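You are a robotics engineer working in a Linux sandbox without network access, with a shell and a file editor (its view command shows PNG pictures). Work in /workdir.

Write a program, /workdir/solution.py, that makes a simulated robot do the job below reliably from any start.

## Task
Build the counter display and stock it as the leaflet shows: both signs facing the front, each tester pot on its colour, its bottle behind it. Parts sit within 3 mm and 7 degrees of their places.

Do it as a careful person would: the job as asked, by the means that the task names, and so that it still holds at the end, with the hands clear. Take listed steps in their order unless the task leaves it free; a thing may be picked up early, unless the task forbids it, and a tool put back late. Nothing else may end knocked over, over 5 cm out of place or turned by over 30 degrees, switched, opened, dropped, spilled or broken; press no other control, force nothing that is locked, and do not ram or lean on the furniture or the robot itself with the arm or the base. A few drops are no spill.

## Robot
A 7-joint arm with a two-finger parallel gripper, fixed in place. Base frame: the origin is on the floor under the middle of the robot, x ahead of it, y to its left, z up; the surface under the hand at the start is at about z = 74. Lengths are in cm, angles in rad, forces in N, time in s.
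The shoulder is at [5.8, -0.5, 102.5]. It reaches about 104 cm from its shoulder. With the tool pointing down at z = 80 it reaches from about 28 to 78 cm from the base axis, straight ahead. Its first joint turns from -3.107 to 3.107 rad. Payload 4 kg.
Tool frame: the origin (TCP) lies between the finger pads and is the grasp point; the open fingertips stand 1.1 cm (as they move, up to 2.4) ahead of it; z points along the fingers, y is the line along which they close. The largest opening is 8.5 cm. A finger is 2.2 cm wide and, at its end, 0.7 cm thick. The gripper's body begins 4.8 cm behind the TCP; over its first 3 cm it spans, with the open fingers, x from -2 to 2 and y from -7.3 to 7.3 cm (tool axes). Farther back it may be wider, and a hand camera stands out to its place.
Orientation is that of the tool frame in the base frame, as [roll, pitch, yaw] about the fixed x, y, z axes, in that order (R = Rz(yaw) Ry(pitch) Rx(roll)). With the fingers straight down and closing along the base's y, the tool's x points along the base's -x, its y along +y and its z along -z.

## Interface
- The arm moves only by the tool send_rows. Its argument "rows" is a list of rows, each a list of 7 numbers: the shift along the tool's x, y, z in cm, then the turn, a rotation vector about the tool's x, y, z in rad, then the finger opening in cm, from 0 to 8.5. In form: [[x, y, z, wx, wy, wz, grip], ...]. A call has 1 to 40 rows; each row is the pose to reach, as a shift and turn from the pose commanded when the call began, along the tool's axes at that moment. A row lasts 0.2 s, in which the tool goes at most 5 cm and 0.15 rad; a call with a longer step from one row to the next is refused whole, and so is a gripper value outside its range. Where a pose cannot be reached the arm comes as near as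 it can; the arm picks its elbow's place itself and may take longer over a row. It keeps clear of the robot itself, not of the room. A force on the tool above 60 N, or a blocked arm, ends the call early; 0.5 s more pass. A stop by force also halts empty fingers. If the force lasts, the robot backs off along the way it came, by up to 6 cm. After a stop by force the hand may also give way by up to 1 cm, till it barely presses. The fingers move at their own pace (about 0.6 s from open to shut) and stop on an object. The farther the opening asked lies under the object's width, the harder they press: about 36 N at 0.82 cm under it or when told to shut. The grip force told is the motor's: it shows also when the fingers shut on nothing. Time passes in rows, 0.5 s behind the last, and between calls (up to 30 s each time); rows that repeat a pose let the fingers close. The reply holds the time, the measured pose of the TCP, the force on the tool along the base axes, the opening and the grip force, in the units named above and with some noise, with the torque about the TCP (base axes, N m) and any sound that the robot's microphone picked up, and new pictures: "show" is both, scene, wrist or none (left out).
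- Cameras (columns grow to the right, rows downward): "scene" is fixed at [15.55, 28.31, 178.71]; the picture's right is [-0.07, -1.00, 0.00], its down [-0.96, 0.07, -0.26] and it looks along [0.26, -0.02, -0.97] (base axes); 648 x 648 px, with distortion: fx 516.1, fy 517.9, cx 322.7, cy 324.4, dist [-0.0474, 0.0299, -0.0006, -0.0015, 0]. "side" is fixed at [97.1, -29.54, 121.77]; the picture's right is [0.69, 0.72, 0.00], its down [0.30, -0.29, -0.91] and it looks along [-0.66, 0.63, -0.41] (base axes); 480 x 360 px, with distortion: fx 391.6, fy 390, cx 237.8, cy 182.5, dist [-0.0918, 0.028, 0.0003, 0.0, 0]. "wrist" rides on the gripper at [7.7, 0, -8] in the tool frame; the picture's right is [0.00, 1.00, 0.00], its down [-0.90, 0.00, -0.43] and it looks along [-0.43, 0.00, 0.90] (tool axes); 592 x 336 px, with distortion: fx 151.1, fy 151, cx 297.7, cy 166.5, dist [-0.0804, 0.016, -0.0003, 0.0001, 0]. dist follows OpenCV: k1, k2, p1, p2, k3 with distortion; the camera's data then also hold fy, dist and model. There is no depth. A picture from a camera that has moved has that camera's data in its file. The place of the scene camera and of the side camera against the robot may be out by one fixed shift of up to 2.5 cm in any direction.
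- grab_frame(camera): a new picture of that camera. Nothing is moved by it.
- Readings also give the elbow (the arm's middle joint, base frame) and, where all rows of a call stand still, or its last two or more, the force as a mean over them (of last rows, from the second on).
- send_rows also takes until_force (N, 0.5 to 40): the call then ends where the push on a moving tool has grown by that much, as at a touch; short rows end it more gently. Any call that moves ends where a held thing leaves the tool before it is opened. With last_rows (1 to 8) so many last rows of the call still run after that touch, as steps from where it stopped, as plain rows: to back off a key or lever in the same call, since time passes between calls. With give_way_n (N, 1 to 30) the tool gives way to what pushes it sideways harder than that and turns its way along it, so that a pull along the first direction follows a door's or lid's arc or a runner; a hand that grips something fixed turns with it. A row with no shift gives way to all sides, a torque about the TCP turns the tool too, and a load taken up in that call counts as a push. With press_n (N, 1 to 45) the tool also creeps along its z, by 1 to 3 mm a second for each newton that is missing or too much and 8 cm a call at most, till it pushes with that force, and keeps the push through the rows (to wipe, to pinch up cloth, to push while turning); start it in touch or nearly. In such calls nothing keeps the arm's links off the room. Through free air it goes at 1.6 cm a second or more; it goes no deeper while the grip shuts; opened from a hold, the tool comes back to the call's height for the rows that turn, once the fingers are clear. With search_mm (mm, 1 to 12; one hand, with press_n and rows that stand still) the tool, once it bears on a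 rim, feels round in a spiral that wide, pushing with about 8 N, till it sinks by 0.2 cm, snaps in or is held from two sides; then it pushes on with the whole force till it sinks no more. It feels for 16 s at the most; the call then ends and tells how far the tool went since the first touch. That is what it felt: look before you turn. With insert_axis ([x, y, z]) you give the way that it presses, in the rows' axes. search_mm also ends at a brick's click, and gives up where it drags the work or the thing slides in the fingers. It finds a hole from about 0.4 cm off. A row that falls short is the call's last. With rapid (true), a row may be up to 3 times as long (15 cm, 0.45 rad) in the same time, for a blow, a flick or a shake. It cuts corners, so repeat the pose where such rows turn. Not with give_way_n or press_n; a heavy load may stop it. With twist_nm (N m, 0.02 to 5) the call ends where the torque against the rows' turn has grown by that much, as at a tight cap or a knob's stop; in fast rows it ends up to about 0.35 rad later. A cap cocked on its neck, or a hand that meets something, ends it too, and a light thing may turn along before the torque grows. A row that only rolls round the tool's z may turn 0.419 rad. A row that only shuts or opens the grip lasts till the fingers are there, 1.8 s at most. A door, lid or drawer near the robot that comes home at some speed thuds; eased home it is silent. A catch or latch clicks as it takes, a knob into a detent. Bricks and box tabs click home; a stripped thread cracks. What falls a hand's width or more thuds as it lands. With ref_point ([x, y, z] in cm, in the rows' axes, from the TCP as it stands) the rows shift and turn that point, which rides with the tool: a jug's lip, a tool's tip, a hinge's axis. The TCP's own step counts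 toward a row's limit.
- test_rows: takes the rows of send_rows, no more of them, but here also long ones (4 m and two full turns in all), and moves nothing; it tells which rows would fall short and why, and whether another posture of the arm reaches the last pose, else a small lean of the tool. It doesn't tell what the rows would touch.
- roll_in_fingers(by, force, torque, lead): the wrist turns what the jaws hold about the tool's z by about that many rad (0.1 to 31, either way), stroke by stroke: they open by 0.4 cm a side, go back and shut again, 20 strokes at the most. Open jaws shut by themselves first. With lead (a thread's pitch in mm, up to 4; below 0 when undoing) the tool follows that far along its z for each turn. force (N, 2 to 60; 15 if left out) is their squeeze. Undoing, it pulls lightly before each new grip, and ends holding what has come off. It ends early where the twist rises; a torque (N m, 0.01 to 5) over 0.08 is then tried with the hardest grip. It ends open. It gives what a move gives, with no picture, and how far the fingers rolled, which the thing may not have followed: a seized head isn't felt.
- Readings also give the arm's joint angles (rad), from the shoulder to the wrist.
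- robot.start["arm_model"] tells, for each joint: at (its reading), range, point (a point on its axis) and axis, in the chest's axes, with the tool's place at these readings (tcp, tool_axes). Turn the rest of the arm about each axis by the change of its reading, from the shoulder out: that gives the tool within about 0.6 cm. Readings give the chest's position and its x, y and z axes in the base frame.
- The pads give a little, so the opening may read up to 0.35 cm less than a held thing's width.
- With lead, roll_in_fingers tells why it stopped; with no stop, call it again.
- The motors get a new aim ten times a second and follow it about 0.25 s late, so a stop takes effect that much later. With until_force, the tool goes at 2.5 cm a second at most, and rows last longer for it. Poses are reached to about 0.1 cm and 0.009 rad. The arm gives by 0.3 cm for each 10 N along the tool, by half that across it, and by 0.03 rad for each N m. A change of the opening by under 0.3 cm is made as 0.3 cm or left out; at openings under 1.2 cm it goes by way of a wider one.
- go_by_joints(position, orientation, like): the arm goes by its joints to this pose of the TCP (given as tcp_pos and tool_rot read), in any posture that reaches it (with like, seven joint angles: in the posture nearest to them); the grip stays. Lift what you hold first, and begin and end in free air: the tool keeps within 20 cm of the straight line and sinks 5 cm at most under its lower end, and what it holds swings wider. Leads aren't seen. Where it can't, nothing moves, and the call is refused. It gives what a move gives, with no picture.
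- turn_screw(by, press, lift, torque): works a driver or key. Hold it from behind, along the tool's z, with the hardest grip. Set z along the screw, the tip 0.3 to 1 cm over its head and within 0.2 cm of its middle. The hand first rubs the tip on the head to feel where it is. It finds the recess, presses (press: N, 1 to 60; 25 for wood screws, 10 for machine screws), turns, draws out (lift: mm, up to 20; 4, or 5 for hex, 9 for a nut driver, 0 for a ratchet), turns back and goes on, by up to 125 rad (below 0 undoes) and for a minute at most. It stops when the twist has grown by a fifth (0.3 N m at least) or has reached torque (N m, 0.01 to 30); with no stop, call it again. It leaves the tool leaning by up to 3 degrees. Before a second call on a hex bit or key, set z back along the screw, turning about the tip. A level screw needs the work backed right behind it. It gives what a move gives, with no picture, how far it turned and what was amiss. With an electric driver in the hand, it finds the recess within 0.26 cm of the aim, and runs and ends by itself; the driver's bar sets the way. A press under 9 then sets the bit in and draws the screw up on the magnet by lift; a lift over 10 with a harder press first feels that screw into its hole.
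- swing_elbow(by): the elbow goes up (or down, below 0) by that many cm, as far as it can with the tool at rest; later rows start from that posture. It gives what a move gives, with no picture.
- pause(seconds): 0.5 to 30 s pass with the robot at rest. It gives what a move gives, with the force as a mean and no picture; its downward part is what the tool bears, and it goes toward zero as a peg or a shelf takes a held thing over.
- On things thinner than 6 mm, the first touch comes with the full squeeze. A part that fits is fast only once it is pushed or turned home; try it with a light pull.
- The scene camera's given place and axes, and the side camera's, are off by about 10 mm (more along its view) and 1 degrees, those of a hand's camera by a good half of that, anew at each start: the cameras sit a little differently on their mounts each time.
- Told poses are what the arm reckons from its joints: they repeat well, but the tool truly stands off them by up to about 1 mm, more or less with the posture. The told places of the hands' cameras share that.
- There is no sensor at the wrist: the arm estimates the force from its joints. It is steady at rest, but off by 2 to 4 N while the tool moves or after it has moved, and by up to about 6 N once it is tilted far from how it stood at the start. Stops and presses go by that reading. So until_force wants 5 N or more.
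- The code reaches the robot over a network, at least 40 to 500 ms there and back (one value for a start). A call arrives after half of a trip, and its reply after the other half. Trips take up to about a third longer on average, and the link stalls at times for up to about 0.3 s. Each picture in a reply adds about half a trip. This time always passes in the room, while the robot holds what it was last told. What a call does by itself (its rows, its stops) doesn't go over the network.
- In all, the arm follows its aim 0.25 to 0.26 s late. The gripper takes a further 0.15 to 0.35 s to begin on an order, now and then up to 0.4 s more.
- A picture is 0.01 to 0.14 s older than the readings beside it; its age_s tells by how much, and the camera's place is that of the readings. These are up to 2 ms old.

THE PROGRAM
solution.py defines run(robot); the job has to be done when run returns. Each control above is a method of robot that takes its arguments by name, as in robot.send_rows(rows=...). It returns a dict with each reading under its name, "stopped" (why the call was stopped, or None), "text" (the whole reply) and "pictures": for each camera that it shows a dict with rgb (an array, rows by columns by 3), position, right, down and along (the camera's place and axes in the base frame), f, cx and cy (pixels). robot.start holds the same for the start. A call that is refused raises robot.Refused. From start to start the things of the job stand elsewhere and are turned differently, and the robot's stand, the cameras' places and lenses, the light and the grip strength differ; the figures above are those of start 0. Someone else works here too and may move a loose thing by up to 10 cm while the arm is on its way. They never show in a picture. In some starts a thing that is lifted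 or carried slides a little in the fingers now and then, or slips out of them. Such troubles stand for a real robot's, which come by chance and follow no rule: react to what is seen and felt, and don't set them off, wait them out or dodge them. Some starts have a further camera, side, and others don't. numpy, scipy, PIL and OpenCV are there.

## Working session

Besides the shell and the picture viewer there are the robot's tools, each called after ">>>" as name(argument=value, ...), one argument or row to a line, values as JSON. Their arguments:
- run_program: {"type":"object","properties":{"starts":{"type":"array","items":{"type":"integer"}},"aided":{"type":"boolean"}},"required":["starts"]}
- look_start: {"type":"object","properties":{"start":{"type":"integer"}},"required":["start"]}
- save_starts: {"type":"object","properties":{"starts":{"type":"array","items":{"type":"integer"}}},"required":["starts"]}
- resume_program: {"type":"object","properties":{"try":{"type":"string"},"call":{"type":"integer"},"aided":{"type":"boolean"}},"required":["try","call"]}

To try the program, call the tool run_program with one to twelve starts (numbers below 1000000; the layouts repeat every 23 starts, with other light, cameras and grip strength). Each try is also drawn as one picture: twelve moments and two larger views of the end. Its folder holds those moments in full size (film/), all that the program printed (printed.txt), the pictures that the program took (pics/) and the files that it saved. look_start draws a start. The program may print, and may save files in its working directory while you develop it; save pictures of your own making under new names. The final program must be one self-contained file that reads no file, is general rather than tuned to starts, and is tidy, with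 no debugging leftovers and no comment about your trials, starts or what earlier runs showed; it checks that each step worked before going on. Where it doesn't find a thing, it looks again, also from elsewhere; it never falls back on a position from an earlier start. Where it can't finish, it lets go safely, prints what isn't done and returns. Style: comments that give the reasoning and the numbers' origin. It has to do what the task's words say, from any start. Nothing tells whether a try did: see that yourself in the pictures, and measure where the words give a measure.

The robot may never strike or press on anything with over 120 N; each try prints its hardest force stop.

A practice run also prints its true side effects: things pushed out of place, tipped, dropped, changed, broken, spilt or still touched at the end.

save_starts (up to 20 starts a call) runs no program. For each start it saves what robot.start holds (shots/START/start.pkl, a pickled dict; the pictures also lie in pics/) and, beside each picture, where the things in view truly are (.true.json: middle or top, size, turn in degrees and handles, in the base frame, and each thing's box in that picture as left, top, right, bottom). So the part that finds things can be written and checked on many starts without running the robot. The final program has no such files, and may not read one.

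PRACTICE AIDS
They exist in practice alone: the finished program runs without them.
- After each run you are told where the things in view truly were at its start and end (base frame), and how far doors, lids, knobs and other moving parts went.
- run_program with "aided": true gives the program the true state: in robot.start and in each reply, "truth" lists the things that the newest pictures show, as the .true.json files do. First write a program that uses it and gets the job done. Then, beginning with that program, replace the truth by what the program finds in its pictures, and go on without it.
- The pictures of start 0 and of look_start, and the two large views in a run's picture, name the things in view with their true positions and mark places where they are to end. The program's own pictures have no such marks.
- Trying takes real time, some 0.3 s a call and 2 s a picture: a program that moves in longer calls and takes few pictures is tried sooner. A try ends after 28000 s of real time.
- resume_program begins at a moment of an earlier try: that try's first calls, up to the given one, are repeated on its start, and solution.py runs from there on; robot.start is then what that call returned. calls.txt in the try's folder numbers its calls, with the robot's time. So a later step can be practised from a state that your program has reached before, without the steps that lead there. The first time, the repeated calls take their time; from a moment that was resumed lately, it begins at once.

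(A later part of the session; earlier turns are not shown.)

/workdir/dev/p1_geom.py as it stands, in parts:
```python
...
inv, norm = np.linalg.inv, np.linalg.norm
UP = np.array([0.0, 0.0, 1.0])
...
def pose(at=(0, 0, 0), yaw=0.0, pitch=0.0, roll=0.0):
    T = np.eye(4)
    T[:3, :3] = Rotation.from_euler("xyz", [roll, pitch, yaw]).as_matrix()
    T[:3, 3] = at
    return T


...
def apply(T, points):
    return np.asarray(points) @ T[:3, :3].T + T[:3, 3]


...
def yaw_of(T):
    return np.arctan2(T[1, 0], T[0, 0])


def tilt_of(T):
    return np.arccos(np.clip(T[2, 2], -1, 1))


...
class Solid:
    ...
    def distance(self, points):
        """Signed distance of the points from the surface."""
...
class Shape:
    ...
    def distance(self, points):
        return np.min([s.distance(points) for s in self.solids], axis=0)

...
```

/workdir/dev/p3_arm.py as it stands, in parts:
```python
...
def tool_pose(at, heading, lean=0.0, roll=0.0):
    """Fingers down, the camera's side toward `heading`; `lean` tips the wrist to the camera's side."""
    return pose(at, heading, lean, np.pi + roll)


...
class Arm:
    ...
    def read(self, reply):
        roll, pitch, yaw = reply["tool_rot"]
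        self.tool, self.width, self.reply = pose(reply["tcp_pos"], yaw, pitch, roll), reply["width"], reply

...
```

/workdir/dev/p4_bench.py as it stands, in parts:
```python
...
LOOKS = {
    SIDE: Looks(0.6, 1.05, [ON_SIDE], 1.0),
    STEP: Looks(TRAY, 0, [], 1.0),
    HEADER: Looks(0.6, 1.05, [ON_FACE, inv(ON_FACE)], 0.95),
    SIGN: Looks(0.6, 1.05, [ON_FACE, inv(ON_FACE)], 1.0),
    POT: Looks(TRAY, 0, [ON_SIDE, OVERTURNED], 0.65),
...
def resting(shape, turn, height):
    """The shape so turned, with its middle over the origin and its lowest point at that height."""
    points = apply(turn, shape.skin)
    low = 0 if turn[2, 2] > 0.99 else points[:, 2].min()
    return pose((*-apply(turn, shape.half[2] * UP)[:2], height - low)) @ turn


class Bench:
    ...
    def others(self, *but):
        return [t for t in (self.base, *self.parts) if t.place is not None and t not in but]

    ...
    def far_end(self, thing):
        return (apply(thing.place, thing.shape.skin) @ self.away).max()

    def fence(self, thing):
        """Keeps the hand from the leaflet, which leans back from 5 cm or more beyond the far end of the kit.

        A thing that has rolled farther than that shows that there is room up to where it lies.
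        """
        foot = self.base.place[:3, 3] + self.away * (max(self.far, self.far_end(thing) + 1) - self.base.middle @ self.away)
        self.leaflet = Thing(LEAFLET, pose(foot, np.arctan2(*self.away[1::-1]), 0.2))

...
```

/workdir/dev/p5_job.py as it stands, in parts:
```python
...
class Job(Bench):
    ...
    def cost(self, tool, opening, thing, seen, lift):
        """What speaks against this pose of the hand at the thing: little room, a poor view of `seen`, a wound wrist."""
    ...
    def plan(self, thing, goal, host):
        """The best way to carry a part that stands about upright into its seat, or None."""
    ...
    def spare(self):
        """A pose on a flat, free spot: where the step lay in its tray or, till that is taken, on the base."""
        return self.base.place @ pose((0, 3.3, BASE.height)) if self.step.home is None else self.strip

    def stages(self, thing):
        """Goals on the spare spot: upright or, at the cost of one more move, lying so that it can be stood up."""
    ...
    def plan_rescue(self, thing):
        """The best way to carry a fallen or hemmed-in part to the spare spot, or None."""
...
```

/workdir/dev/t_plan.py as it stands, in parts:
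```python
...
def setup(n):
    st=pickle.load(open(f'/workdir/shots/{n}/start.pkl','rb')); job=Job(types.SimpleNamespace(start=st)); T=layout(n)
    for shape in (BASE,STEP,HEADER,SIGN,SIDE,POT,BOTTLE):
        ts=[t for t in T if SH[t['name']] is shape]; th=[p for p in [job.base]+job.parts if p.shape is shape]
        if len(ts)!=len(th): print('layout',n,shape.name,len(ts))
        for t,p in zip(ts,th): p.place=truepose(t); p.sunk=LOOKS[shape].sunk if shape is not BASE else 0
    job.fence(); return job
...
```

```bash
cd /workdir/dev; sed -n 1,300p p5_job.py
```

```text
# ---------------------------------------------------------------- the job

PINCH = 0.8  # from the fingertips to the point of the pads that is aimed at the part
SEATED = 0.22  # a part that stops this near its seat's height is in; with one end on the rim it is 0.4 cm higher

# width: between the fingers; opening: on the way in; loose: on the way out; low: height of the fingertips on
# the upright part; headings: of the tool on the part; turns: those that leave it as it was; depth: of its hole.
Handling = collections.namedtuple("Handling", "width opening loose low headings turns depth")
LEANS = (0, -0.15, 0.15, -0.3, 0.3, -0.42, 0.42, -0.55, 0.55)
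SPINS = [pose(yaw=k * np.pi / 12) for k in range(24)]
FLIPS = [pose((0, 0, SIDE.height * k), yaw, np.pi * k) for k in (0, 1) for yaw in (0, np.pi)]
HANDLING = {
    # By its edges: across its faces the hand would be too wide to pass the header board behind it.
    SIDE: Handling(5.4, 6.4, 6.1, 3.3, [0], FLIPS, 1.0),
    STEP: Handling(5.6, 7.0, 6.3, 0.25, [0, np.pi], [np.eye(4)], 1.0),
    # It tips once it leans by 2.3 degrees (0.25 cm of foot under 6.3 cm); barely open fingers allow it only 1.
    HEADER: Handling(0.5, 2.6, 0.85, 9.5, [0, np.pi], [np.eye(4)], 1.0),
    # The finger behind it has only 2 mm to spare to the middle pot.
    SIGN: Handling(0.4, 2.2, 0.85, 1.35, [0, np.pi], [np.eye(4)], 0.8),
    POT: Handling(3.4, 4.7, 4.1, 1.4, [0], SPINS, 0.8),
    # By its cap, which keeps the hand above the header board.
    BOTTLE: Handling(2.1, 3.8, 2.8, 5.3, [0], SPINS, 0.8),
}
# Ways to catch a fallen part: a frame on its axis whose y is the line of closing, and its width along that.
# End to end is for a part that has rolled up against something.
CATCHES = {
    SIDE: [(pose(3.25 * UP), 5.4), (pose(3.25 * UP) @ ON_FACE, 6.5)],
    POT: [(pose(1.8 * UP), 3.4), (pose(1.6 * UP) @ ON_FACE, 3.2)],
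    BOTTLE: [(pose(3.4 * UP), 2.6), (pose(6.2 * UP), 2.1), (pose(3.6 * UP) @ ON_FACE, 7.2)],
}
# Caught at 45 degrees and set down at 45 degrees the other way, a lying part stands.
SLANTS = (0, -0.3, 0.3, -0.55, 0.55, -0.8, 0.8)

# start: the part's pose; grasp: the tool's pose in the part's frame; bite: how far the tips pass the pinch.
Plan = collections.namedtuple("Plan", "cost how start grasp bite goal", defaults=(None,) * 5)


def cheapest(plans):
    return min(plans, key=lambda plan: plan.cost, default=Plan(np.inf))


def pinching(width):
    """The tool's pose relative to the point that its pads hold."""
    return pose((0, 0, PINCH - tip_ahead(width)))


def grasp_on(shape, heading, lean):
    """The tool's pose in the part's frame. A leaning finger's corner, 1.1 cm aside, stays as high as a level tip."""
    how = HANDLING[shape]
    return tool_pose((how.low + PINCH * np.cos(lean) + 1.1 * abs(np.sin(lean))) * UP, heading, lean) @ pinching(how.width)


def fingertips(tool, opening):
    return apply(tool, [(x, s * (opening / 2 + y), tip_ahead(opening)) for x in (-1.1, 1.1) for s in (-1, 1) for y in (0, 0.7)])


class Job(Bench):
    """The leaflet's steps, each with its checks and its ways back from trouble."""

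    def __init__(self, robot):
        super().__init__(robot)
        base, step = self.base, self.step

        def row(things, host, xs, y):
            return [(t, host, pose((x, y, host.shape.height - HANDLING[t.shape].depth))) for t, x in zip(things, xs)]

        wells = PITCH * np.arange(-2, 3)
        # In the leaflet's order: the part, what it goes into, and its pose in that.
        self.steps = (row(self.sides, base, (-SLOT_X, SLOT_X), BASE_SLOT_Y)
                      + [(step, base, pose((0, BASE_SLOT_Y, STEP_TOP - STEP.height)))]
                      + row([self.header], step, [0], STEP_GROOVE_Y) + row(self.bottles, step, wells, STEP_WELL_Y)
                      + row(self.pots, base, wells, BASE_WELL_Y) + row([self.sign], base, [0], BASE_GROOVE_Y))
        self.seats = {thing: seat for thing, _, seat in self.steps}
        self.taken = self.gripped = None

    # ------------------------------------------------------------ choosing a grasp

    def cost(self, tool, opening, thing, seen, lift):
        """What speaks against this pose of the hand at the thing: little room, a poor view of `seen`, a wound wrist."""
        arm = self.arm
        winding = abs(arm.winding(tool))
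        if tool[2, 2] > -0.5 or abs(tool[2, 1]) > 0.45 or winding > 2.9 or not (arm.reaches(tool) and arm.reaches(backed(tool, lift))):
            return np.inf
        gaps = np.array([self.clearance([backed(tool, length)], opening, thing) for length in (0, 1.5, 4, 8)])
        if gaps.min() < 0.05:
            return np.inf
        hidden = 0
        if seen:
            view = arm.view_from(backed(tool, 3), opening)
            points = apply(seen.place, seen.shape.edges(apply(inv(seen.place), view.camera[:3, 3]))[0])
            points = points[norm((points - tool[:3, 3])[:, :2], axis=1) < 9]
            hidden = 1 - view.sees(points, self.others(seen, thing)).sum() / max(len(points), 1)
        return np.mean(0.5 / gaps) + 2 * hidden + max(winding - 2.3, 0) + 3 * abs(tool[2, 1])

    def approach(self, thing, how, start, tool):
        """A plan for taking the part at this pose of the tool, drawn back till the tips clear what lies under them."""
        floor = apply(start, thing.shape.skin)[:, 2].min()
        bite = PINCH * -tool[2, 2] + 1.1 * abs(tool[2, 0])
        while tool[2, 2] < -0.5 and abs(tool[2, 1]) < 0.45 and bite > 0.1:
            tips = np.vstack([fingertips(tool, opening) for opening in (how.width, how.opening)])
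            if tips[:, 2].min() > floor + 0.1 - 3 * abs(tool[2, 1]) and self.gap(tips, thing) > 0.1:
                cost = self.cost(tool, how.opening, thing, thing, self.over(thing, tool, how.width) + 1)
                return Plan(cost, how, start, inv(start) @ tool, bite)
            tool, bite = backed(tool, 0.05), bite - 0.05
        return Plan(np.inf)

    def aim(self, plan, thing, goals, host=None):
        """The plan with the goal that suits its grasp best. Each goal comes with a cost of its own."""
        best = Plan(np.inf)
        for extra, goal in goals:
            if plan.cost + extra < best.cost:
                cost = plan.cost + extra + self.cost(goal @ plan.grasp, plan.how.loose, thing, host, 4)
                best = cheapest([best, plan._replace(cost=cost, goal=goal)])
        return best

    def turned(self, thing, goal):
        return [(0, goal @ turn) for turn in HANDLING[thing.shape].turns]

    def plan(self, thing, goal, host):
        """The best way to carry a part that stands about upright into its seat, or None."""
        how, best = HANDLING[thing.shape], Plan(np.inf)
        starts = [thing.place @ turn for turn in how.turns if tilt_of(thing.place @ turn) < 0.6]
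        for lean, heading in itertools.product(LEANS, how.headings):
            if abs(lean) + 0.4 < best.cost:
                take = cheapest(self.approach(thing, how, start, start @ grasp_on(thing.shape, heading, lean)) for start in starts)
                if take.cost + abs(lean) < best.cost:
                    best = cheapest([best, self.aim(take._replace(cost=take.cost + abs(lean)), thing, self.turned(thing, goal), host)])
        if best.cost < np.inf:  #D
            note("plan", thing.shape.name, best.cost, "lean", angles_of(best.grasp)[1], "wind", self.arm.winding(best.start @ best.grasp), self.arm.winding(best.goal @ best.grasp))  #D
        return best if best.cost < np.inf else None

    def spare(self):
        """A pose on a flat, free spot: where the step lay in its tray or, till that is taken, on the base."""
        return self.base.place @ pose((0, 3.3, BASE.height)) if self.step.home is None else self.strip

    def stages(self, thing):
        """Goals on the spare spot: upright or, at the cost of one more move, lying so that it can be stood up."""
        shape, spots = thing.shape, [self.spare() @ spin for spin in SPINS[::2]]
        goals = [(0, spot) for spot in spots]
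        for spot, turn in itertools.product(spots, (ON_SIDE, inv(ON_SIDE))):
            goal = spot @ resting(shape, turn, 0)
            tools = [backed(goal @ grasp_on(shape, heading, lean), 1) for heading in (0, np.pi) for lean in SLANTS[-2:]]
            goals.append((3 + min(self.cost(tool, HANDLING[shape].opening, thing, None, 3) for tool in tools), goal))
        return goals

    def plan_rescue(self, thing):
        """The best way to carry a fallen or hemmed-in part to the spare spot, or None."""
        place, takes = thing.place, []
        if not thing.shape.is_round:
            starts = [place @ turn for turn in FLIPS[::2]]
        elif abs(place[2, 2]) > 0.95:
            starts = [place @ turn for turn in SPINS[:12:2]]
        else:  # spun so that its y is level
            starts = [place @ pose(yaw=np.arctan2(place[2, 1], place[2, 0]))]
        for start, (frame, width), side, lean in itertools.product(starts, CATCHES[thing.shape], (1, -1), SLANTS):
            how = HANDLING[thing.shape]._replace(width=width, opening=width + 1.2, loose=width + 0.7)
            x, y, z = side * (start @ frame)[:3, 1]
            tool = tool_pose((start @ frame)[:3, 3], np.arctan2(x, -y), 0, -np.arcsin(np.clip(z, -1, 1)))
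            take = self.approach(thing, how, start, tool @ pose(pitch=lean) @ pinching(width))
            if take.cost < np.inf:
                takes.append(take._replace(cost=take.cost + abs(lean) + 2 * max(0.6 - take.bite, 0)))
        best, goals = Plan(np.inf), self.stages(thing)
        for take in sorted(takes, key=lambda plan: plan.cost):
            best = cheapest([best, self.aim(take, thing, [goal for goal in goals if take.cost + goal[0] + 0.3 < best.cost])])
        if best.cost < np.inf:  #D
            note("STAGE", thing.shape.name, best.cost, "takes", len(takes), "w", best.how.width, "bite", best.bite, "lean", angles_of(best.start @ best.grasp)[1:], angles_of(best.goal @ best.grasp)[1], "tilt", np.degrees(tilt_of(best.start)), np.degrees(tilt_of(best.goal)))  #D
        return best if best.cost < np.inf else None

    # ------------------------------------------------------------ taking

    def fetch(self, thing, host, seat):
        """Takes the part. If no grasp gets it into its seat, it or the base is first put handier. Gives the seat, turned."""
        staged = False
        for _ in range(5):
            views = [self.face(thing)] if thing.shape in (HEADER, SIGN) else []
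            self.fence(thing)
            plan = self.plan(thing, host.place @ seat, host)
            if plan:
                self.take(thing, plan, views)
                return inv(host.place) @ plan.goal
            plan = thing.shape in CATCHES and not staged and self.plan_rescue(thing)
            if plan:
                self.take(thing, plan, views)
                self.set_down(plan.goal)
                self.withdraw(thing)
                staged = tilt_of(plan.goal) < 0.1
            elif not self.draw_till(lambda: self.plan(thing, host.place @ seat, host), (2, 4, 7, 10)):
                break
        self.bumps = []
        raise Stuck("no grasp suits it")

    def over(self, thing, tool, width):
        """How far the hand has to draw back for its tips to be level with the thing's top."""
        return apply(thing.place, thing.shape.skin)[:, 2].max() - fingertips(tool, width)[:, 2].min()

    def take(self, thing, plan, views):
        arm, how, grasp = self.arm, plan.how, plan.grasp
        thing.place = plan.start
        over, slack = self.over(thing, thing.place @ grasp, how.width), self.slack_of(thing)
        # From above a bottle's height: what stands around may have been moved since it was last seen.
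        hover = max(over + 3, self.table + 10.5 - (thing.place @ grasp)[2, 3])
        views.append(self.look(backed(thing.place @ grasp, hover), how.opening))
        if not self.refit(thing, views[-1:], slack):
            raise Trouble("it is not where it was")
        tool = thing.place @ grasp
        self.move(backed(tool, over + 1), rest=1)
        # Where there is little to hold, the tips feel for the floor: that is surer than its height as seen.
        if not arm.move(backed(tool, -0.8 * (plan.bite < 0.6)), pace=0.5, until_force=8, rest=3, show="wrist"):
            bump = Solid((0, 0, tip_ahead(how.opening) + 0.5), (2.2, 0.7, 1))
            self.bumps += [Thing(Shape("bump", [bump]), arm.tool @ pose((0, s * (how.opening / 2 + 0.35), 0))) for s in (-1, 1)]
            # The tips come forward as they shut.
            self.move(backed(arm.tool, tip_ahead(how.width) - tip_ahead(how.opening) + 0.1), rest=3, show="wrist")
        views.append(self.view())
        short = (arm.tool - tool)[2, 3]
        note("bite", plan.bite, plan.bite - short)  #D
        if plan.bite - short < 0.05:
            raise Trouble("the fingers met something")
        if not (self.refit(thing, views[-1:], slack, 0.3) and self.refit(thing, views, slack, 0.4)):
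            raise Trouble("it is not between the fingers")
        self.grip(thing, plan._replace(grasp=inv(thing.place) @ backed(thing.place @ grasp, short)))

    def grip(self, thing, plan):
        """Shuts the fingers on the thing, measures how it sits in them and lifts it."""
        arm, how, grasp = self.arm, plan.how, plan.grasp
        aside = apply(inv(arm.tool), (thing.place @ grasp)[:3, 3])[0]
        if abs(aside) > 0.3:
            arm.move(pose(aside * arm.tool[:3, 0] * [1, 1, 0]) @ arm.tool, pace=0.3, until_force=8)
        arm.stay(6, grip=how.width - 1)
        note("closed", arm.width, arm.reply["finger_force"])  #D
        if abs(arm.width - how.width) > 0.3:
            raise Trouble("the fingers missed it")
        # The pads centre and square it; only where it sits along them is left to measure.
        self.gripped = self.in_hand = twist(untwist(inv(arm.tool) @ thing.place @ grasp) * [1, 0, 1, 0, 1, 0]) @ inv(grasp)
        if thing.home is None:
            thing.home = arm.tool @ self.in_hand
        self.held, self.taken, self.bumps = thing, plan._replace(cost=0), []
        self.move(backed(arm.tool, 2.5), pace=0.7, rest=0)
        thing.sunk, thing.host = 0, None

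    def holds(self):
        return self.held and self.arm.width > self.taken.how.width - 0.25

    def check_hand(self, view):
        """Makes sure that the part is still held, and measures its foot's place if it has clearly moved in the grip.

        How far it has slid down hardly shows to a camera that looks along it, so that is left to touch.
        The signs it sees edge on, which tells too little.
        """
        arm, thing = self.arm, self.held
        if not self.holds():
            raise Trouble("it slipped out")
        if thing.shape in (HEADER, SIGN):
            return
        thing.place, others = arm.tool @ self.gripped, self.others(thing)
        pinch = arm.tool @ pose((tip_ahead(arm.width) - PINCH) * UP)
        unmoved = Fit(thing, thing.place, [view], FIXED, (1.5,), others)
        fit = max((Fit(thing, raised(thing.place, -down), [view], SLID, others=others, frame=pinch) for down in (0, 0.4, 0.8, 1.2)),
                  key=lambda fit: fit.support)
        note("HAND", thing.shape.name, unmoved.support, fit.support, fit.expected, "foot", (fit.place - thing.place)[:3, 3], "r", untwist(inv(arm.tool) @ fit.place @ inv(self.gripped))[4], off_truth(thing), "w", arm.width)  #D
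        _HANDS.append((view.number, thing.shape.name, thing.place, [(t.shape.name, t.place) for t in others]))  #D
        if fit.support > max(0.55, unmoved.support + 0.15):
            thing.place = raised(fit.place, (thing.place - fit.place)[2, 3])
        self.in_hand = inv(arm.tool) @ thing.place

    # ------------------------------------------------------------ putting

    def sees_host(self, host, view, slack=(0.5, 0.5, 0.05, 0.003, 0.003, 0.03), least=0.62):
        """Measures the display in this view. The step's edges are faint against the base, so either will do."""
        seen = self.refit(self.base, [view], slack, least)
        if host is self.base:
            return seen
        if seen:  # the sides let the step sway along its length only; starting from there, errors do not add up
            seat = self.base.place @ self.seats[host]
            self.relocate(host, seat @ pose(((inv(seat) @ host.place)[0, 3], 0, 0)))
        return self.refit(host, [view], NUDGED if seen else slack, least - 0.07) or seen

    def holding_at(self, place, height=0.0):
        """The tool's pose at which the held part is that high over the place."""
        return raised(place, height) @ inv(self.in_hand)

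    def height_over(self, place):
        return (self.arm.tool @ self.in_hand - place)[2, 3]

    def lower(self, place, start):
        """Lowers the part from that height over the place till it touches; gives its height then."""
        self.arm.move(self.holding_at(place, start), self.holding_at(place, -1), pace=0.15, until_force=6)
        if not self.holds():
            raise Trouble("it slipped out")
        return self.height_over(place)

    def hover(self, host, seat):
        """Brings the part over its seat, following the base if that was moved. Gives the seat, turned anew if so."""
        depth = HANDLING[self.held.shape].depth
        for _ in range(3):
            view = self.look(self.holding_at(host.place @ seat, depth + 3.5))
            self.check_hand(view)
            if self.sees_host(host, view):
                return seat
```

```bash
cd /workdir/dev; sed -n 301,600p p5_job.py
```

```text
            note("HOST MOVED")  #D
            before = self.base.place
            self.find_base()
            if norm((self.base.place - before)[:3, 3]) < 0.5:
                break
            plan = self.aim(self.taken, self.held, self.turned(self.held, host.place @ seat), host)
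            if plan.cost == np.inf:
                self.put_aside()
                raise Trouble("the base was moved out of this grasp's reach")
            seat = inv(host.place) @ plan.goal
        self.go(self.holding_at(host.place @ seat, depth + 3.5))
        return seat

    def insert(self, place, aside):
        """Gets the part down to the bottom of its hole. `aside` is a place next to it, where it meets the rim."""
        arm, depth = self.arm, HANDLING[self.held.shape].depth
        # The holes have half a millimetre of play: most parts go straight in.
        height = self.lower(place, self.height_over(place))
        note("DOWN", height)  #D
        if height > SEATED:
            # It stands on the rim, or it has slid down in the fingers. A touch next to the hole tells which.
            self.move(self.holding_at(place, height + depth + 0.3), pace=0.4, rest=0)
            slid = max(self.lower(aside, height + depth + 0.3) - depth, 0)
            self.move(raised(arm.tool, 0.5), pace=0.4, rest=0)
            place = raised(place, slid)
            height = self.lower(place, depth + 0.5)
            note("FELT", slid, height)  #D
        if SEATED < height < depth + 0.6:
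            arm.stay(10, press_n=10, search_mm=4, insert_axis=(-arm.tool[2, :3]).tolist())
            note("SEARCHED", self.height_over(place), untwist(inv(place) @ arm.tool @ self.in_hand)[:2])  #D
        if not (self.holds() and -0.6 < self.height_over(place) < SEATED):
            raise Trouble("it did not go in")

    def put(self, host, seat):
        thing, how = self.held, HANDLING[self.held.shape]
        seat = self.hover(host, seat)
        self.arm.move(self.holding_at(host.place @ seat, how.depth + 1.6), pace=0.4, until_force=8, rest=3, show="wrist")
        view = self.view()
        self.check_hand(view)
        if not self.sees_host(host, view, NUDGED, 0.38):
            raise Trouble("the display is not where it was")
        self.insert(host.place @ seat, host.place @ pose((0, -0.6, 0)) @ seat)
        self.release(host.place @ seat)
        thing.host, thing.sunk = host, how.depth * (thing is not self.step)
        view = self.withdraw(thing)
        self.sees_host(host, view)
        if self.seen_in_seat(thing, host.place @ seat, [view]).support < 0.35:
            raise Trouble("it is not to be seen in its place")

    def seen_in_seat(self, thing, place, views):
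        """The part's fit in its seat. The tall header board is upright or leans against a wall of its groove."""
        leans, sway = ((0, -0.065, 0.065), 0.02) if thing is self.header else ((0,), 0.01)
        fit = max((Fit(thing, place @ pose(roll=lean), views, (0.1, 0.1, 0.05, sway, 0.01, 0.01), others=self.others(thing))
                   for lean in leans), key=lambda fit: fit.support)
        note("SEAT", thing.shape.name, fit.support, fit.expected, np.degrees(tilt_of(fit.place)), off_truth(thing, fit.place))  #D
        if thing is self.header:
            thing.place = fit.place
        return fit

    def release(self, place):
        """Eases the touch and opens the fingers just clear of the part."""
        self.arm.move(raised(self.arm.tool, 0.1))
        self.arm.stay(5, grip=self.taken.how.loose)
        self.held.place, self.held = place, None

    def withdraw(self, thing):
        self.move(backed(self.arm.tool, self.over(thing, self.arm.tool, self.arm.width) + 2), pace=1.5, rest=3, show="wrist")
        return self.view()

    def set_down(self, place):
        self.go(raised(place, 4) @ inv(self.in_hand))
        self.check_hand(self.view())
        self.arm.move(raised(place, -1.5) @ inv(self.in_hand), pace=0.2, until_force=6)
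        self.release(place)

    def put_aside(self):
        """Lets go of the held part on the spare spot or, if it would not stand there, where it came from."""
        thing = self.held
        plan = self.aim(self.taken, thing, self.stages(thing) if thing.shape in CATCHES else [])
        self.set_down(thing.home if plan.goal is None else plan.goal)
        self.withdraw(thing)

    def settle(self):
        """Stands a part that has slid on the spare spot, where it rights itself, and grips it anew."""
        thing, grasp = self.held, self.taken.grasp
        place = self.aim(self.taken, thing, [(0, self.spare() @ spin) for spin in SPINS[::12 if thing is self.step else 6]]).goal
        if place is not None:
            note("SETTLE")  #D
            self.set_down(place)
            view = self.view()
            fits = [Fit(thing, pose(shift * self.arm.tool[:3, 0] * [1, 1, 0]) @ place, [view], (0.5, 0.5, 0.03, 0.01, 0.01, 0.01),
                        (8, 5, 3, 2, 1.5), self.others(thing)) for shift in (-1, 0, 1)]
            thing.place = max(fits, key=lambda fit: fit.support).place
            self.move(thing.place @ grasp, pace=0.3)
            self.grip(thing, self.taken)

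    # ------------------------------------------------------------ the base

    def make_room(self):
        """Draws the base nearer if a seat that is still open is out of reach or too near the leaflet."""
        def suits(thing, host, seat):
            place = (self.base.place @ self.seats[host] if host is self.step else self.base.place) @ seat
            hand = hand_shape(HANDLING[thing.shape].opening).skin
            tools = (place @ grasp_on(thing.shape, heading, lean) for lean in LEANS[:3] for heading in (0, np.pi))
            return any(self.arm.reaches(raised(tool, 4)) and self.leaflet.distance(apply(tool, hand)).min() > 0.3 for tool in tools)

        self.draw_till(lambda: all(suits(*step) for step in self.steps if step[0].host is None), np.arange(0, 14, 0.5))

    def draw_till(self, suits, lengths):
        """Draws the base by the first of these lengths at which it suits. Tells whether there is one."""
        place = self.base.place
        for length in lengths:
            self.relocate(self.base, pose(-length * self.away) @ place)
            enough = suits()
            self.relocate(self.base, place)
            if enough:
                if length:
                    self.draw_base(length + 0.25)
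                return True
        return False

    def draw_base(self, length):
        """Draws the base toward the robot, along the trays, with the shut fingers in an empty well."""
        arm = self.arm
        note("DRAW", length)  #D
        wells = [apply(self.base.place, (k * PITCH, BASE_WELL_Y, BASE.height - 0.55)) for k in (0, -1, 1)]
        tools = [pose(well) @ spin @ tool_pose(tip_ahead(0) * UP, 0) for well in wells for spin in SPINS]
        costs = [self.cost(tool, 0, self.base, self.base, 5) + k // len(SPINS) for k, tool in enumerate(tools)]
        if min(costs) == np.inf:
            return
        in_base = inv(self.base.place) @ tools[np.argmin(costs)]
        if not self.sees_host(self.base, self.look(raised(self.base.place @ in_base, 5))):
            self.find_base()
            raise Trouble("the base is not where it was")
        tool = self.base.place @ in_base
        self.move(raised(tool, 1.5))
        if arm.move(tool, pace=0.3, until_force=8):
            # The fingers have about 0.6 cm of play in the well.
            arm.move(pose(-(length + 0.6) * self.away) @ tool, pace=0.3, until_force=25)
            arm.move(pose(0.4 * self.away) @ arm.tool)
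        self.move(raised(arm.tool, 5), pace=1.5)
        self.relocate(self.base, pose((arm.tool - tool)[:3, 3] * [1, 1, 0]) @ self.base.place)
        self.find_base()

    # ------------------------------------------------------------ step by step

    def is_seated(self, thing, host, seat):
        """A part in its hole cannot be a millimetre aside; one that is not stands 0.8 cm higher, or elsewhere."""
        off = inv(host.place @ seat) @ thing.place
        return norm(off[:2, 3]) < 0.4 and abs(off[2, 3]) < 0.4 and tilt_of(off) < 0.1 and (thing is not self.step or off[0, 0] > 0)

    def recover(self, thing):
        """Gets the hand free after trouble. A part that is not held any more has to be looked for."""
        arm = self.arm
        if self.holds():
            self.move(raised(arm.tool, 3), pace=1)
            return
        if self.held:
            thing.place, self.held = arm.tool @ self.in_hand, None
        elif arm.grip < arm.width - 0.2:
            arm.stay(5, grip=arm.width + 0.7)
        self.lose(thing)
        if arm.tool[2, 3] < self.table + 22:
            self.move(arm.within_reach(raised(arm.tool, 8)), pace=1.5)

    def fit_in(self, thing, host, seat):
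        """Gets one part into its seat. Gives what kept it from that, or None."""
        trouble, turned, misses, self.bumps = None, None, 0, []
        for _ in range(10):
            try:
                if trouble:
                    self.recover(thing)
                if self.held and turned is None:  # it was on its way to the spare spot
                    self.put_aside()
                if self.held:
                    self.find_base()
                    misses += 1
                    if misses % 2 == 0:
                        self.settle()
                else:
                    if thing.place is None:
                        self.find(thing)
                    if self.is_seated(thing, host, seat):
                        thing.host = host
                        return None
                    turned = None
                    self.make_room()
                    turned = self.fetch(thing, host, seat)
                self.put(host, turned)
                return None
            except Trouble as error:
                note("TROUBLE", thing.shape.name, str(error)[:70], self.arm.tool[:3, 3], off_truth(thing, self.arm.tool))  #D
                trouble, before = error, trouble
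                if isinstance(trouble, Stuck) and isinstance(before, Stuck):
                    break
        self.let_go(thing)
        return trouble

    def let_go(self, thing):
        """Gives a part up: it is set down if it is held, and stays an obstacle where it was last."""
        try:
            self.recover(thing)
            if self.held:
                self.put_aside()
        except Trouble:
            if self.held:
                self.arm.move(raised(self.arm.tool, self.table - self.arm.tool[2, 3]), pace=0.3, until_force=6)
                self.release(self.arm.tool @ self.in_hand)
                self.arm.move(raised(self.arm.tool, 10), pace=1.5)
        if thing.place is None:
            thing.place = thing.last

    def inspect(self):
        """Looks the display over from its front. Gives the parts that are not to be seen in their seats."""
        front, middle = yaw_of(self.base.place) - np.pi / 2, apply(self.base.place, (0, 0, 6))
        views = [self.look_at(middle, front + turn, 0.35, 22) for turn in (-0.6, 0.6)]
        self.spot_base(views)
        amiss = []
        for thing, host, seat in self.steps:
            if thing.host:
                fit = self.seen_in_seat(thing, host.place @ seat, views)
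                if fit.expected > 40 and fit.support < 0.35 and not self.riders(thing):
                    amiss.append(thing)
        return amiss

    def right_header(self):
        """Stands the header board upright if it has tipped by the 4 degrees of its groove: its middle is then 4 mm off."""
        header, step, how = self.header, self.step, HANDLING[HEADER]
        grasps = [self.seats[header] @ grasp_on(HEADER, heading, lean) for lean in LEANS for heading in how.headings]
        grasp = min(grasps, key=lambda grasp: self.cost(step.place @ grasp, 3.4, header, None, 5) + 3 * grasp[2, 2])
        for _ in range(5):
            view = self.look(raised(step.place @ grasp, 5), 3.4)
            if not self.sees_host(step, view, least=0.5):
                self.find_base()
                continue
            self.seen_in_seat(header, step.place @ self.seats[header], [view])
            if tilt_of(header.place) < 0.035:
                return
            note("RIGHT")  #D
            if self.arm.move(step.place @ grasp, pace=0.5, until_force=8):
                # In small stages, so that it is not flung over to the other side.
                for opening in (2.6, 1.9, 1.2, 0, how.loose):
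                    self.arm.stay(4, grip=opening)
            self.move(raised(self.arm.tool, 5), pace=1, rest=10)
        print("Not done: the header board is in its groove, but may lean in it.")

    def build(self):
        """Does the steps in their order. Gives what could not be done."""
        self.survey()
        undone = {}
        for _ in range(3):
            for thing, host, seat in self.steps:
                if thing.host or thing in undone:
                    continue
                note("=====", thing.shape.name)  #D
                needs = self.sides if thing is self.step else [self.step] if host is self.step else []
                trouble = self.fit_in(thing, host, seat) if all(t.host for t in needs) else "what it rests on is missing"
                if trouble:
                    undone[thing] = trouble
            amiss = self.inspect()
            if not amiss:
                break
            for thing in amiss:
                self.lose(thing)
        if self.header.host:
            self.right_header()
        return {thing: undone.get(thing, "it is not in its seat") for thing, _, _ in self.steps if not thing.host}


def run(robot):
    job = Job(robot)
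    try:
        for thing, why in job.build().items():
            print(f"Not done: a {thing.shape.name} is not in its place; {why}.")
        job.look_over(job.arm.bearing(job.base.middle))
    except (Trouble, Halt) as trouble:
        if job.held:
            job.let_go(job.held)
        print(f"Not done: the display is not finished or not checked; {trouble}.")
    finally:  #D
        dump(job)  #D
```

```bash
cd /workdir/dev; cat t_plan3.py; cat t_bench.py | head -50; cat lg.sh seg.sh; ls ../runs | tail -12
```

```text
from t_plan import *
def sim3(job,rng,move_base):
    arm=job.arm; out=[]; rooms=[]; arm.reply=dict(arm.reply); rows=[0]
    def move(*goals,grip=None,**k):
        P=arm.path(arm.tool,goals,1.5); op=max(arm.width,grip or 0); rows[0]+=len(arm.path(arm.tool,goals,4,True))
        rooms.append((round(min(job.room(p,op) for p in P),1),job.held.shape.name[:3] if job.held else '-'))
        arm.tool=P[-1]; arm.reply['joint angles']=[0]*6+[arm.winding(arm.tool)]
        if grip is not None: arm.width=grip
    job.move=move; job.view=lambda:None
    job.draw_base=lambda L:(job.relocate(job.base,pose(-L*job.away)@job.base.place),out.append('DRAW%.1f'%L))
    job.header.place=job.header.place@pose(roll=rng.choice([-.06,0,.06])); job.sign.place=job.sign.place@pose(roll=rng.choice([-.17,0,.17]))
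    for s in job.sides: s.place=s.place@pose(pitch=rng.choice([-.05,0,.05]))
    if move_base:
        for _ in range(200):
            a=rng.uniform(0,7); sh=np.array([np.cos(a),np.sin(a),0])*rng.uniform(3,10); new=pose(sh)@job.base.place@pose(yaw=rng.uniform(-.2,.2))
            P=apply(new,BASE.skin)
            if min(t.distance(P).min() for t in job.parts)>2.5 and job.walls[0].distance(P).min()>-1: job.base.place=new; out.append('moved %.0f'%(sh@job.away)); break
    job.look_over(arm.bearing(job.base.middle))
    for thing,host,seat in job.steps:
        how=HANDLING[thing.shape]; name=thing.shape.name[:3]
        try:
            job.make_room()
            if thing.shape in(HEADER,SIGN):
                s=thing; job.look_at(s.middle+.2*s.shape.height*UP,yaw_of(s.place)-np.pi/2,.55,16)
            p=job.plan(thing,host.place@seat,host)
            if not p and job.draw_till(lambda:job.plan(thing,host.place@seat,host),(2,4,7,10)): p=job.plan(thing,host.place@seat,host)
            if not p: raise Trouble('NONE')
            if p.cost>3.5: out.append('%s%.1f'%(name,p.cost))
            thing.place=p.start; g=p.start@p.grasp; over=job.over(thing,g)
            job.go(backed(g,max(over+3,job.table+10.5-g[2,3])),how.opening)
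            arm.tool=backed(g,2.5); arm.width=how.width; job.held=thing; job.in_hand=inv(p.grasp); thing.home=p.start
            job.go(job.holding_at(p.goal,how.depth+3.5))
            thing.place=p.goal; job.held=None; arm.tool=p.goal@p.grasp; arm.width=how.loose
            arm.tool=arm.within_reach(backed(arm.tool,job.over(thing,arm.tool)+2))
        except Trouble as e:
            out.append(name+':'+str(e)); thing.place=host.place@seat; job.held=None; arm.tool=raised(arm.tool,15)
        thing.host=host
    front,middle=yaw_of(job.base.place)-np.pi/2,apply(job.base.place,(0,0,6))
    try:
        for turn in(-.6,.6): job.look_at(middle,front+turn,.35,22)
        job.look_over(arm.bearing(job.base.middle))
    except Trouble as e: out.append('inspect:'+str(e))
    return ' '.join(out)+' rooms '+' '.join('%s%.1f'%(n,r) for r,n in sorted(rooms)[:3])+' rows %d'%rows[0]
if __name__=='__main__':
    for n in map(int,sys.argv[3:]):
        t0=time.time(); print(n,sim3(setup(n),np.random.default_rng(n+100*int(sys.argv[1])),int(sys.argv[2])),'%.0fs'%(time.time()-t0),flush=True)
import pickle,sys,time,types
src=''.join(open('/workdir/dev/'+f).read() for f in ('p1_geom.py','p2_vision.py','p3_arm.py','p4_bench.py','p5_job.py'))
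exec(src)
np.set_printoptions(precision=3,suppress=True,linewidth=200)
LOG=[];TRUTH=[]
VERBOSE=False
def note(*a):
    LOG.append(a)
    if VERBOSE: print(*[round(float(v),3) if isinstance(v,(float,np.floating)) else v for v in a])
def off_truth(thing,place=None):
    place=thing.place if place is None else place
    c=place[:3,3]+place[:3,2]*thing.shape.height/2
    T=[t for t in TRUTH if thing.shape.name in t['name']]
    return round(float(min(norm(c-t['centre']) for t in T)),2) if T else -1
SH={'display base':BASE,'display step':STEP,'display side':SIDE,'header board':HEADER,'front sign':SIGN,'tester pot':POT,'tester bottle':BOTTLE}
def truepose(t):
    return pose(np.array(t['centre'])-[0,0,t['size'][2]/2],np.radians(t['yaw']))
def load_run(name):
    D=pickle.load(open(f'/workdir/runs/{name}/dump.pkl','rb'))
    lens=Lens.__new__(Lens); lens.__dict__.update(D['lens'])
    V=[]
    for d in D['views']:
        v=View(d,lens,d['tool'],[Thing(hand_shape(round(d['width'],1)),d['tool'])]); v.truth=d['truth']; v.width=d['width']; V.append(v)
    return V,D
def truth_of(V):
    T={}
    for v in V:
        for t in v.truth or []: T[(t['name'],*np.round(np.array(t['centre'])/1.5))]=t
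    return list(T.values())
HUES=np.radians([-9,42,105,-173,-92])
def make_job(run,V,idx):
    start=int(run.split('start')[1])
    st=pickle.load(open(f'/workdir/shots/{start if start<40 else start%23}/start.pkl','rb'))
    job=Job(types.SimpleNamespace(start=st)); job.arm.lens=V[0].lens
    TRUTH[:]=truth_of([V[i] for i in idx])
    base=[t for t in TRUTH if 'base' in t['name']][0]
    job.base.place=truepose(base); job.table=73.95
    for h,p,b in zip(HUES,job.pots,job.bottles): p.hue=b.hue=h
    return job
#!/bin/bash
# lg.sh run_dir pattern [width]
sed 's/  */ /g; s/\[ /[/g' /workdir/runs/$1/log.txt | grep -E "$2" | cut -c1-${3:-170}
#!/bin/bash
# seg.sh run n(th part) [width] [maxlines]
sed 's/  */ /g; s/\[ /[/g; s/ q \[[^]]*\]//; s/truth-off/T/' /workdir/runs/$1/log.txt | awk -v n=$2 '/=====/{k++} k==n' | grep -v "^ view" | cut -c1-${3:-170} | head -${4:-60}
015_start19
015_start7
016_start14
016_start19
016_start20
016_start21
016_start22
016_start5
017_start23
017_start24
017_start25
017_start27
```

```bash
cd /workdir/dev; cat t_plan.py | head -40
```

```text
from t_bench import *
import json,glob,warnings
def layout(n):
    T={}
    for s in (n,n+23):
        for f in sorted(glob.glob(f'/workdir/shots/{s}/pics/*.true.json')):
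            d=json.load(open(f))
            for t in [v for v in d.values() if isinstance(v,list)][0]:
                if t['name'] in SH: T.setdefault((t['name'],*np.round(np.array(t['centre'])[:2]/.5)),t)
        break
    return list(T.values())
def setup(n):
    st=pickle.load(open(f'/workdir/shots/{n}/start.pkl','rb')); job=Job(types.SimpleNamespace(start=st)); T=layout(n)
    for shape in (BASE,STEP,HEADER,SIGN,SIDE,POT,BOTTLE):
        ts=[t for t in T if SH[t['name']] is shape]; th=[p for p in [job.base]+job.parts if p.shape is shape]
        if len(ts)!=len(th): print('layout',n,shape.name,len(ts))
        for t,p in zip(ts,th): p.place=truepose(t); p.sunk=LOOKS[shape].sunk if shape is not BASE else 0
    job.fence(); return job
def sim(job,shift=None):
    out=[]; job.draw_base=lambda L:(job.relocate(job.base,pose(-L*job.away)@job.base.place),out.append('DRAW%.1f'%L))
    if shift is not None: job.base.place=pose(shift)@job.base.place
    for thing,host,seat in job.steps:
        if thing.place is None: continue
        job.make_room()
        p=job.plan(thing,host.place@seat,host)
        if not p:
            q=next(filter(None,(job.plan(thing,g) for g in job.stages(thing))),None)
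            out.append(thing.shape.name[:3]+(':STAGE' if q else ':NONE')); thing.place=host.place@seat
        else:
            out.append('%s%.1f/%.1f'%(thing.shape.name[0],p.cost,angles_of(p.grasp)[1])); thing.place=p.goal
        thing.host=host; thing.home=thing.home if thing.home is not None else (p.start if p else None); thing.sunk=HANDLING[thing.shape].depth
    return ' '.join(out).replace('/0.0','').replace('/-0.0','')
if __name__=='__main__':
    for n in map(int,sys.argv[1:]):
        t0=time.time(); job=setup(n); print(n,sim(job),'%.0fs'%(time.time()-t0),flush=True)
```

```bash
cd /workdir/dev; export OMP_NUM_THREADS=1
python3 - <<'E'
s=open('t_plan.py').read()
s=s.replace("    job.fence(); return job","""    job.strip=pose(job.step.place[:3,3],yaw_of(job.step.place))
    job.away=job.strip[:3,0]*np.sign(job.strip[:3,0]@(job.base.middle-job.arm.shoulder))
    job.far=max(job.far_end(job.base),job.far_end(job.step))+4; job.fence(job.step); return job""")
open('t_plan.py','w').write(s)
E
cat > t_resc.py <<'E'
from t_plan import *
# random fallen poses on the open table near the base; how often is there a plan, and how long does it take
def trial(n,seed):
    rng=np.random.default_rng(seed); job=setup(n); k=rng.choice([0,1,4,6,8,9,11,13])
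    for thing,host,seat in job.steps[:k]:
        thing.home=thing.place; thing.place=host.place@seat; thing.host=host
    thing,host,seat=job.steps[k]; thing.home=thing.place; thing.sunk=0
    rests=LOOKS[thing.shape].rests; turn=rests[rng.integers(len(rests))]
    for _ in range(500):
        t=rng.uniform(-.1,1); p=thing.home[:3,3]*(1-t)+t*job.base.middle+rng.normal(0,6,3)
        place=pose((p[0],p[1],0),rng.uniform(0,7))@resting(thing.shape,turn,74.0+rng.choice([0,.4]))
        P=apply(place,thing.shape.skin)
        if min(o.distance(P).min() for o in job.others(thing))>0.0: break
    thing.place=place; out=[thing.shape.name,'tilt%d'%np.degrees(tilt_of(place)),'gap%.1f'%min(o.distance(P).min() for o in job.others(thing))]
    for _ in range(4):
        t0=time.time(); job.fence(thing); p=job.plan(thing,host.place@seat,host)
        if p: out.append('PLAN %.1f (%.0fs)'%(p.cost,time.time()-t0)); break
        p=job.plan_rescue(thing)
        if not p: out.append('NONE (%.0fs)'%(time.time()-t0)); break
        tool=p.start@p.grasp; ys=abs(p.grasp[:3,1]).round(2)
        out.append('resc %.1f w%.1f bite%.2f y%s ->%d (%.0fs)'%(p.cost,p.how.width,p.bite,ys,np.degrees(tilt_of(p.goal)),time.time()-t0)); thing.place=p.goal
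    return ' '.join(out)
for s in range(int(sys.argv[1]),int(sys.argv[2])): print(s%23,trial(s%23,s),flush=True)
E
timeout 550 python3 t_resc.py 0 24
```

```text
0 pot tilt180 gap4.7 resc 4.4 w3.4 bite1.26 y[0. 1. 0.] ->89 (1s) resc 1.1 w3.4 bite1.26 y[0. 1. 0.] ->0 (0s) PLAN 1.3 (2s)
1 bottle tilt89 gap3.2 resc 1.5 w2.1 bite1.11 y[0. 1. 0.] ->0 (0s) PLAN 1.4 (2s)
2 pot tilt89 gap16.6 resc 1.1 w3.4 bite1.26 y[0. 1. 0.] ->0 (0s) PLAN 1.3 (2s)
3 pot tilt89 gap6.2 resc 3.6 w3.4 bite0.80 y[0. 1. 0.] ->89 (0s) resc 1.1 w3.4 bite1.26 y[0. 1. 0.] ->0 (0s) PLAN 1.3 (2s)
4 pot tilt180 gap0.7 resc 4.9 w3.4 bite1.25 y[0. 1. 0.] ->89 (1s) resc 1.1 w3.4 bite1.26 y[0. 1. 0.] ->0 (0s) PLAN 1.1 (2s)
5 pot tilt180 gap0.5 NONE (0s)
6 bottle tilt89 gap3.2 resc 3.8 w2.6 bite0.80 y[0. 1. 0.] ->89 (0s) resc 1.1 w2.6 bite1.11 y[0. 1. 0.] ->0 (0s) PLAN 1.4 (2s)
7 pot tilt179 gap1.5 resc 5.1 w3.4 bite1.25 y[0. 1. 0.] ->89 (0s) resc 1.1 w3.4 bite1.26 y[0. 1. 0.] ->0 (0s) PLAN 1.5 (2s)
8 pot tilt89 gap3.4 resc 1.3 w3.4 bite1.26 y[0. 1. 0.] ->0 (0s) PLAN 1.2 (2s)
9 bottle tilt89 gap0.7 resc 3.8 w2.6 bite0.80 y[0. 1. 0.] ->89 (0s) resc 1.1 w2.6 bite1.11 y[0. 1. 0.] ->0 (0s) PLAN 1.4 (2s)
10 pot tilt180 gap12.1 NONE (1s)
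11 side tilt89 gap2.0 resc 2.0 w5.4 bite0.26 y[0. 1. 0.] ->0 (1s) PLAN 0.3 (0s)
12 bottle tilt89 gap7.6 resc 3.7 w7.2 bite0.80 y[0. 0. 1.] ->89 (0s) resc 1.1 w2.6 bite1.11 y[0. 1. 0.] ->0 (0s) PLAN 1.5 (2s)
13 pot tilt180 gap10.1 resc 4.4 w3.4 bite1.26 y[0. 1. 0.] ->89 (0s) resc 1.1 w3.4 bite1.26 y[0. 1. 0.] ->0 (0s) PLAN 1.5 (2s)
14 side tilt89 gap10.5 resc 1.7 w5.4 bite0.26 y[0. 1. 0.] ->0 (1s) PLAN 0.3 (0s)
15 pot tilt179 gap7.5 resc 4.7 w3.4 bite1.26 y[0. 1. 0.] ->89 (0s) resc 1.1 w3.4 bite1.26 y[0. 1. 0.] ->0 (0s) PLAN 1.6 (2s)
16 bottle tilt89 gap1.0 NONE (0s)
17 pot tilt180 gap2.1 resc 4.4 w3.4 bite1.26 y[0. 1. 0.] ->89 (0s) resc 1.1 w3.4 bite1.26 y[0. 1. 0.] ->0 (0s) PLAN 1.1 (2s)
18 pot tilt89 gap5.1 resc 3.6 w3.4 bite0.80 y[0. 1. 0.] ->89 (0s) resc 1.1 w3.4 bite1.26 y[0. 1. 0.] ->0 (0s) PLAN 1.6 (2s)
19 bottle tilt89 gap0.1 resc 3.9 w2.6 bite0.80 y[0. 1. 0.] ->89 (0s) resc 1.1 w2.6 bite1.11 y[0. 1. 0.] ->0 (0s) PLAN 1.3 (2s)
20 pot tilt89 gap8.0 resc 3.7 w3.2 bite0.80 y[0. 0. 1.] ->89 (0s) resc 1.1 w3.4 bite1.26 y[0. 1. 0.] ->0 (0s) PLAN 1.5 (2s)
21 bottle tilt89 gap1.1 resc 2.7 w2.6 bite1.11 y[0. 1. 0.] ->0 (0s) PLAN 1.4 (2s)
22 pot tilt89 gap3.3 resc 1.2 w3.4 bite1.26 y[0. 1. 0.] ->0 (0s) PLAN 1.2 (3s)
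0 side tilt89 gap3.4 resc 2.0 w5.4 bite0.26 y[0. 1. 0.] ->0 (1s) PLAN 1.0 (0s)
```

```bash
cd /workdir/dev; export OMP_NUM_THREADS=1
sed -i "s/if not p: out.append('NONE (%.0fs)'%(time.time()-t0)); break/if not p: out.append('NONE (%.0fs) at %s leaf %.1f base %.1f'%(time.time()-t0,thing.middle.round(1),job.leaflet.distance(thing.middle[None])[0],job.base.distance(thing.middle[None])[0])); break/" t_resc.py
for s in 5 10 16; do python3 t_resc.py $s $((s+1)); done; timeout 500 python3 t_resc.py 24 120 | grep -E "NONE|resc.*resc.*resc"
```

```text
5 pot tilt180 gap0.5 NONE (0s) at [67.8 19.7 75.6] leaf 15.0 base 10.6
10 pot tilt180 gap12.1 NONE (1s) at [51.2 12.9 75.6] leaf 32.3 base 13.9
16 bottle tilt89 gap1.0 NONE (0s) at [73.8 27.4 75.6] leaf 14.5 base 5.8
5 pot tilt180 gap4.9 NONE (1s) at [50.1  7.3 76. ] leaf 36.3 base 15.5
16 pot tilt180 gap4.0 NONE (0s) at [65.4 23.5 76. ] leaf 22.9 base 5.7
17 bottle tilt89 gap0.1 NONE (0s) at [67.2 18.  75.6] leaf 17.7 base 15.8
7 pot tilt89 gap0.2 NONE (0s) at [46.7 13.9 76.1] leaf 30.0 base 2.4
10 bottle tilt89 gap5.9 NONE (0s) at [89.4 18.4 75.6] leaf 17.2 base 30.8
17 bottle tilt89 gap3.0 NONE (0s) at [69.1 34.2 75.2] leaf 4.8 base 7.5
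20 pot tilt180 gap3.0 NONE (1s) at [49.4 29.7 76. ] leaf 26.0 base 4.7
8 side tilt89 gap2.5 NONE (0s) at [21.  79.2 74.8] leaf 20.3 base 30.4
20 pot tilt179 gap7.7 NONE (0s) at [51.7 25.5 76. ] leaf 27.2 base 9.4
3 bottle tilt89 gap0.3 NONE (0s) at [75.3 34.8 75.6] leaf 4.8 base 4.0
8 pot tilt180 gap5.5 NONE (1s) at [34.2 27.9 76. ] leaf 30.4 base 7.2
16 side tilt89 gap1.0 NONE (0s) at [28.4 56.7 74.4] leaf 22.7 base 20.8
```

```bash
cd /workdir/dev; export OMP_NUM_THREADS=1
cat > t_r2.py <<'E'
from t_plan import *
for n in range(23):
    job=setup(n)
    for thing,host,seat in job.steps[:9]:
        thing.home=thing.place; thing.place=host.place@seat; thing.host=host
    thing=job.pots[0]
    G=job.stages(thing)
    ly=[g for g in G[12:] if g[0]<np.inf]
    spot=job.spare()
    feas=[(int(np.degrees(h)),round(job.cost(tool_pose(spot[:3,3]+2.5*UP,h,l),4.7,thing,None,4),1)) for l in(.8,-.8) for h in np.radians(np.arange(0,360,30))]
    print(n,spot[:2,3].round(0),'r%.0f'%norm(spot[:2,3]),'lying',len(ly),'+',[h for h,c in feas[:12] if c<99],'-',[h for h,c in feas[12:] if c<99])
E
python3 t_r2.py
```

```text
0 [29. 54.] r61 lying 10 + [0, 150, 180, 300, 330] - [0, 119, 150, 180, 330]
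1 [29. 61.] r68 lying 8 + [180, 300, 330] - [0, 119, 150]
2 [36. 47.] r59 lying 4 + [119, 150, 180] - [0, 330]
3 [39. 51.] r64 lying 8 + [150, 180] - [0, 119, 150, 330]
4 [20. 53.] r56 lying 8 + [150, 180] - [0, 180, 330]
5 [32. 51.] r60 lying 4 + [150, 180] - [0, 330]
6 [36. 54.] r65 lying 8 + [150, 180, 300, 330] - [0, 119, 150, 330]
7 [29. 47.] r55 lying 8 + [0, 119, 150, 180] - [0, 150, 180, 330]
8 [24. 57.] r62 lying 6 + [150, 180] - [0, 150, 180, 330]
9 [22. 54.] r58 lying 10 + [0, 150, 180, 330] - [0, 150, 180, 330]
10 [32. 51.] r60 lying 4 + [0, 150, 180] - [0, 180, 330]
11 [25. 58.] r63 lying 8 + [0, 150, 180] - [0, 150, 180, 330]
12 [31. 49.] r58 lying 6 + [119, 150, 180] - [0, 119, 150, 180, 330]
13 [22. 61.] r65 lying 8 + [0, 180, 330] - [0, 150, 180]
14 [36. 54.] r65 lying 8 + [150, 180] - [0, 119, 150, 330]
15 [25. 50.] r56 lying 10 + [0, 119, 150, 180, 330] - [0, 150, 180, 330]
16 [36. 54.] r65 lying 4 + [150, 180, 330] - [0, 150, 330]
17 [29. 54.] r61 lying 10 + [0, 150, 180, 300, 330] - [0, 119, 150, 180, 330]
18 [35. 47.] r59 lying 4 + [0, 119, 150, 180] - [0, 180, 330]
19 [36. 47.] r59 lying 4 + [119, 150, 180] - [0, 330]
20 [32. 58.] r66 lying 4 + [150, 180] - [0, 330]
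21 [32. 44.] r54 lying 8 + [119, 150, 180] - [0, 119, 180, 330]
22 [32. 51.] r60 lying 8 + [0, 150, 180, 300, 330] - [0, 119, 150, 180, 330]
```

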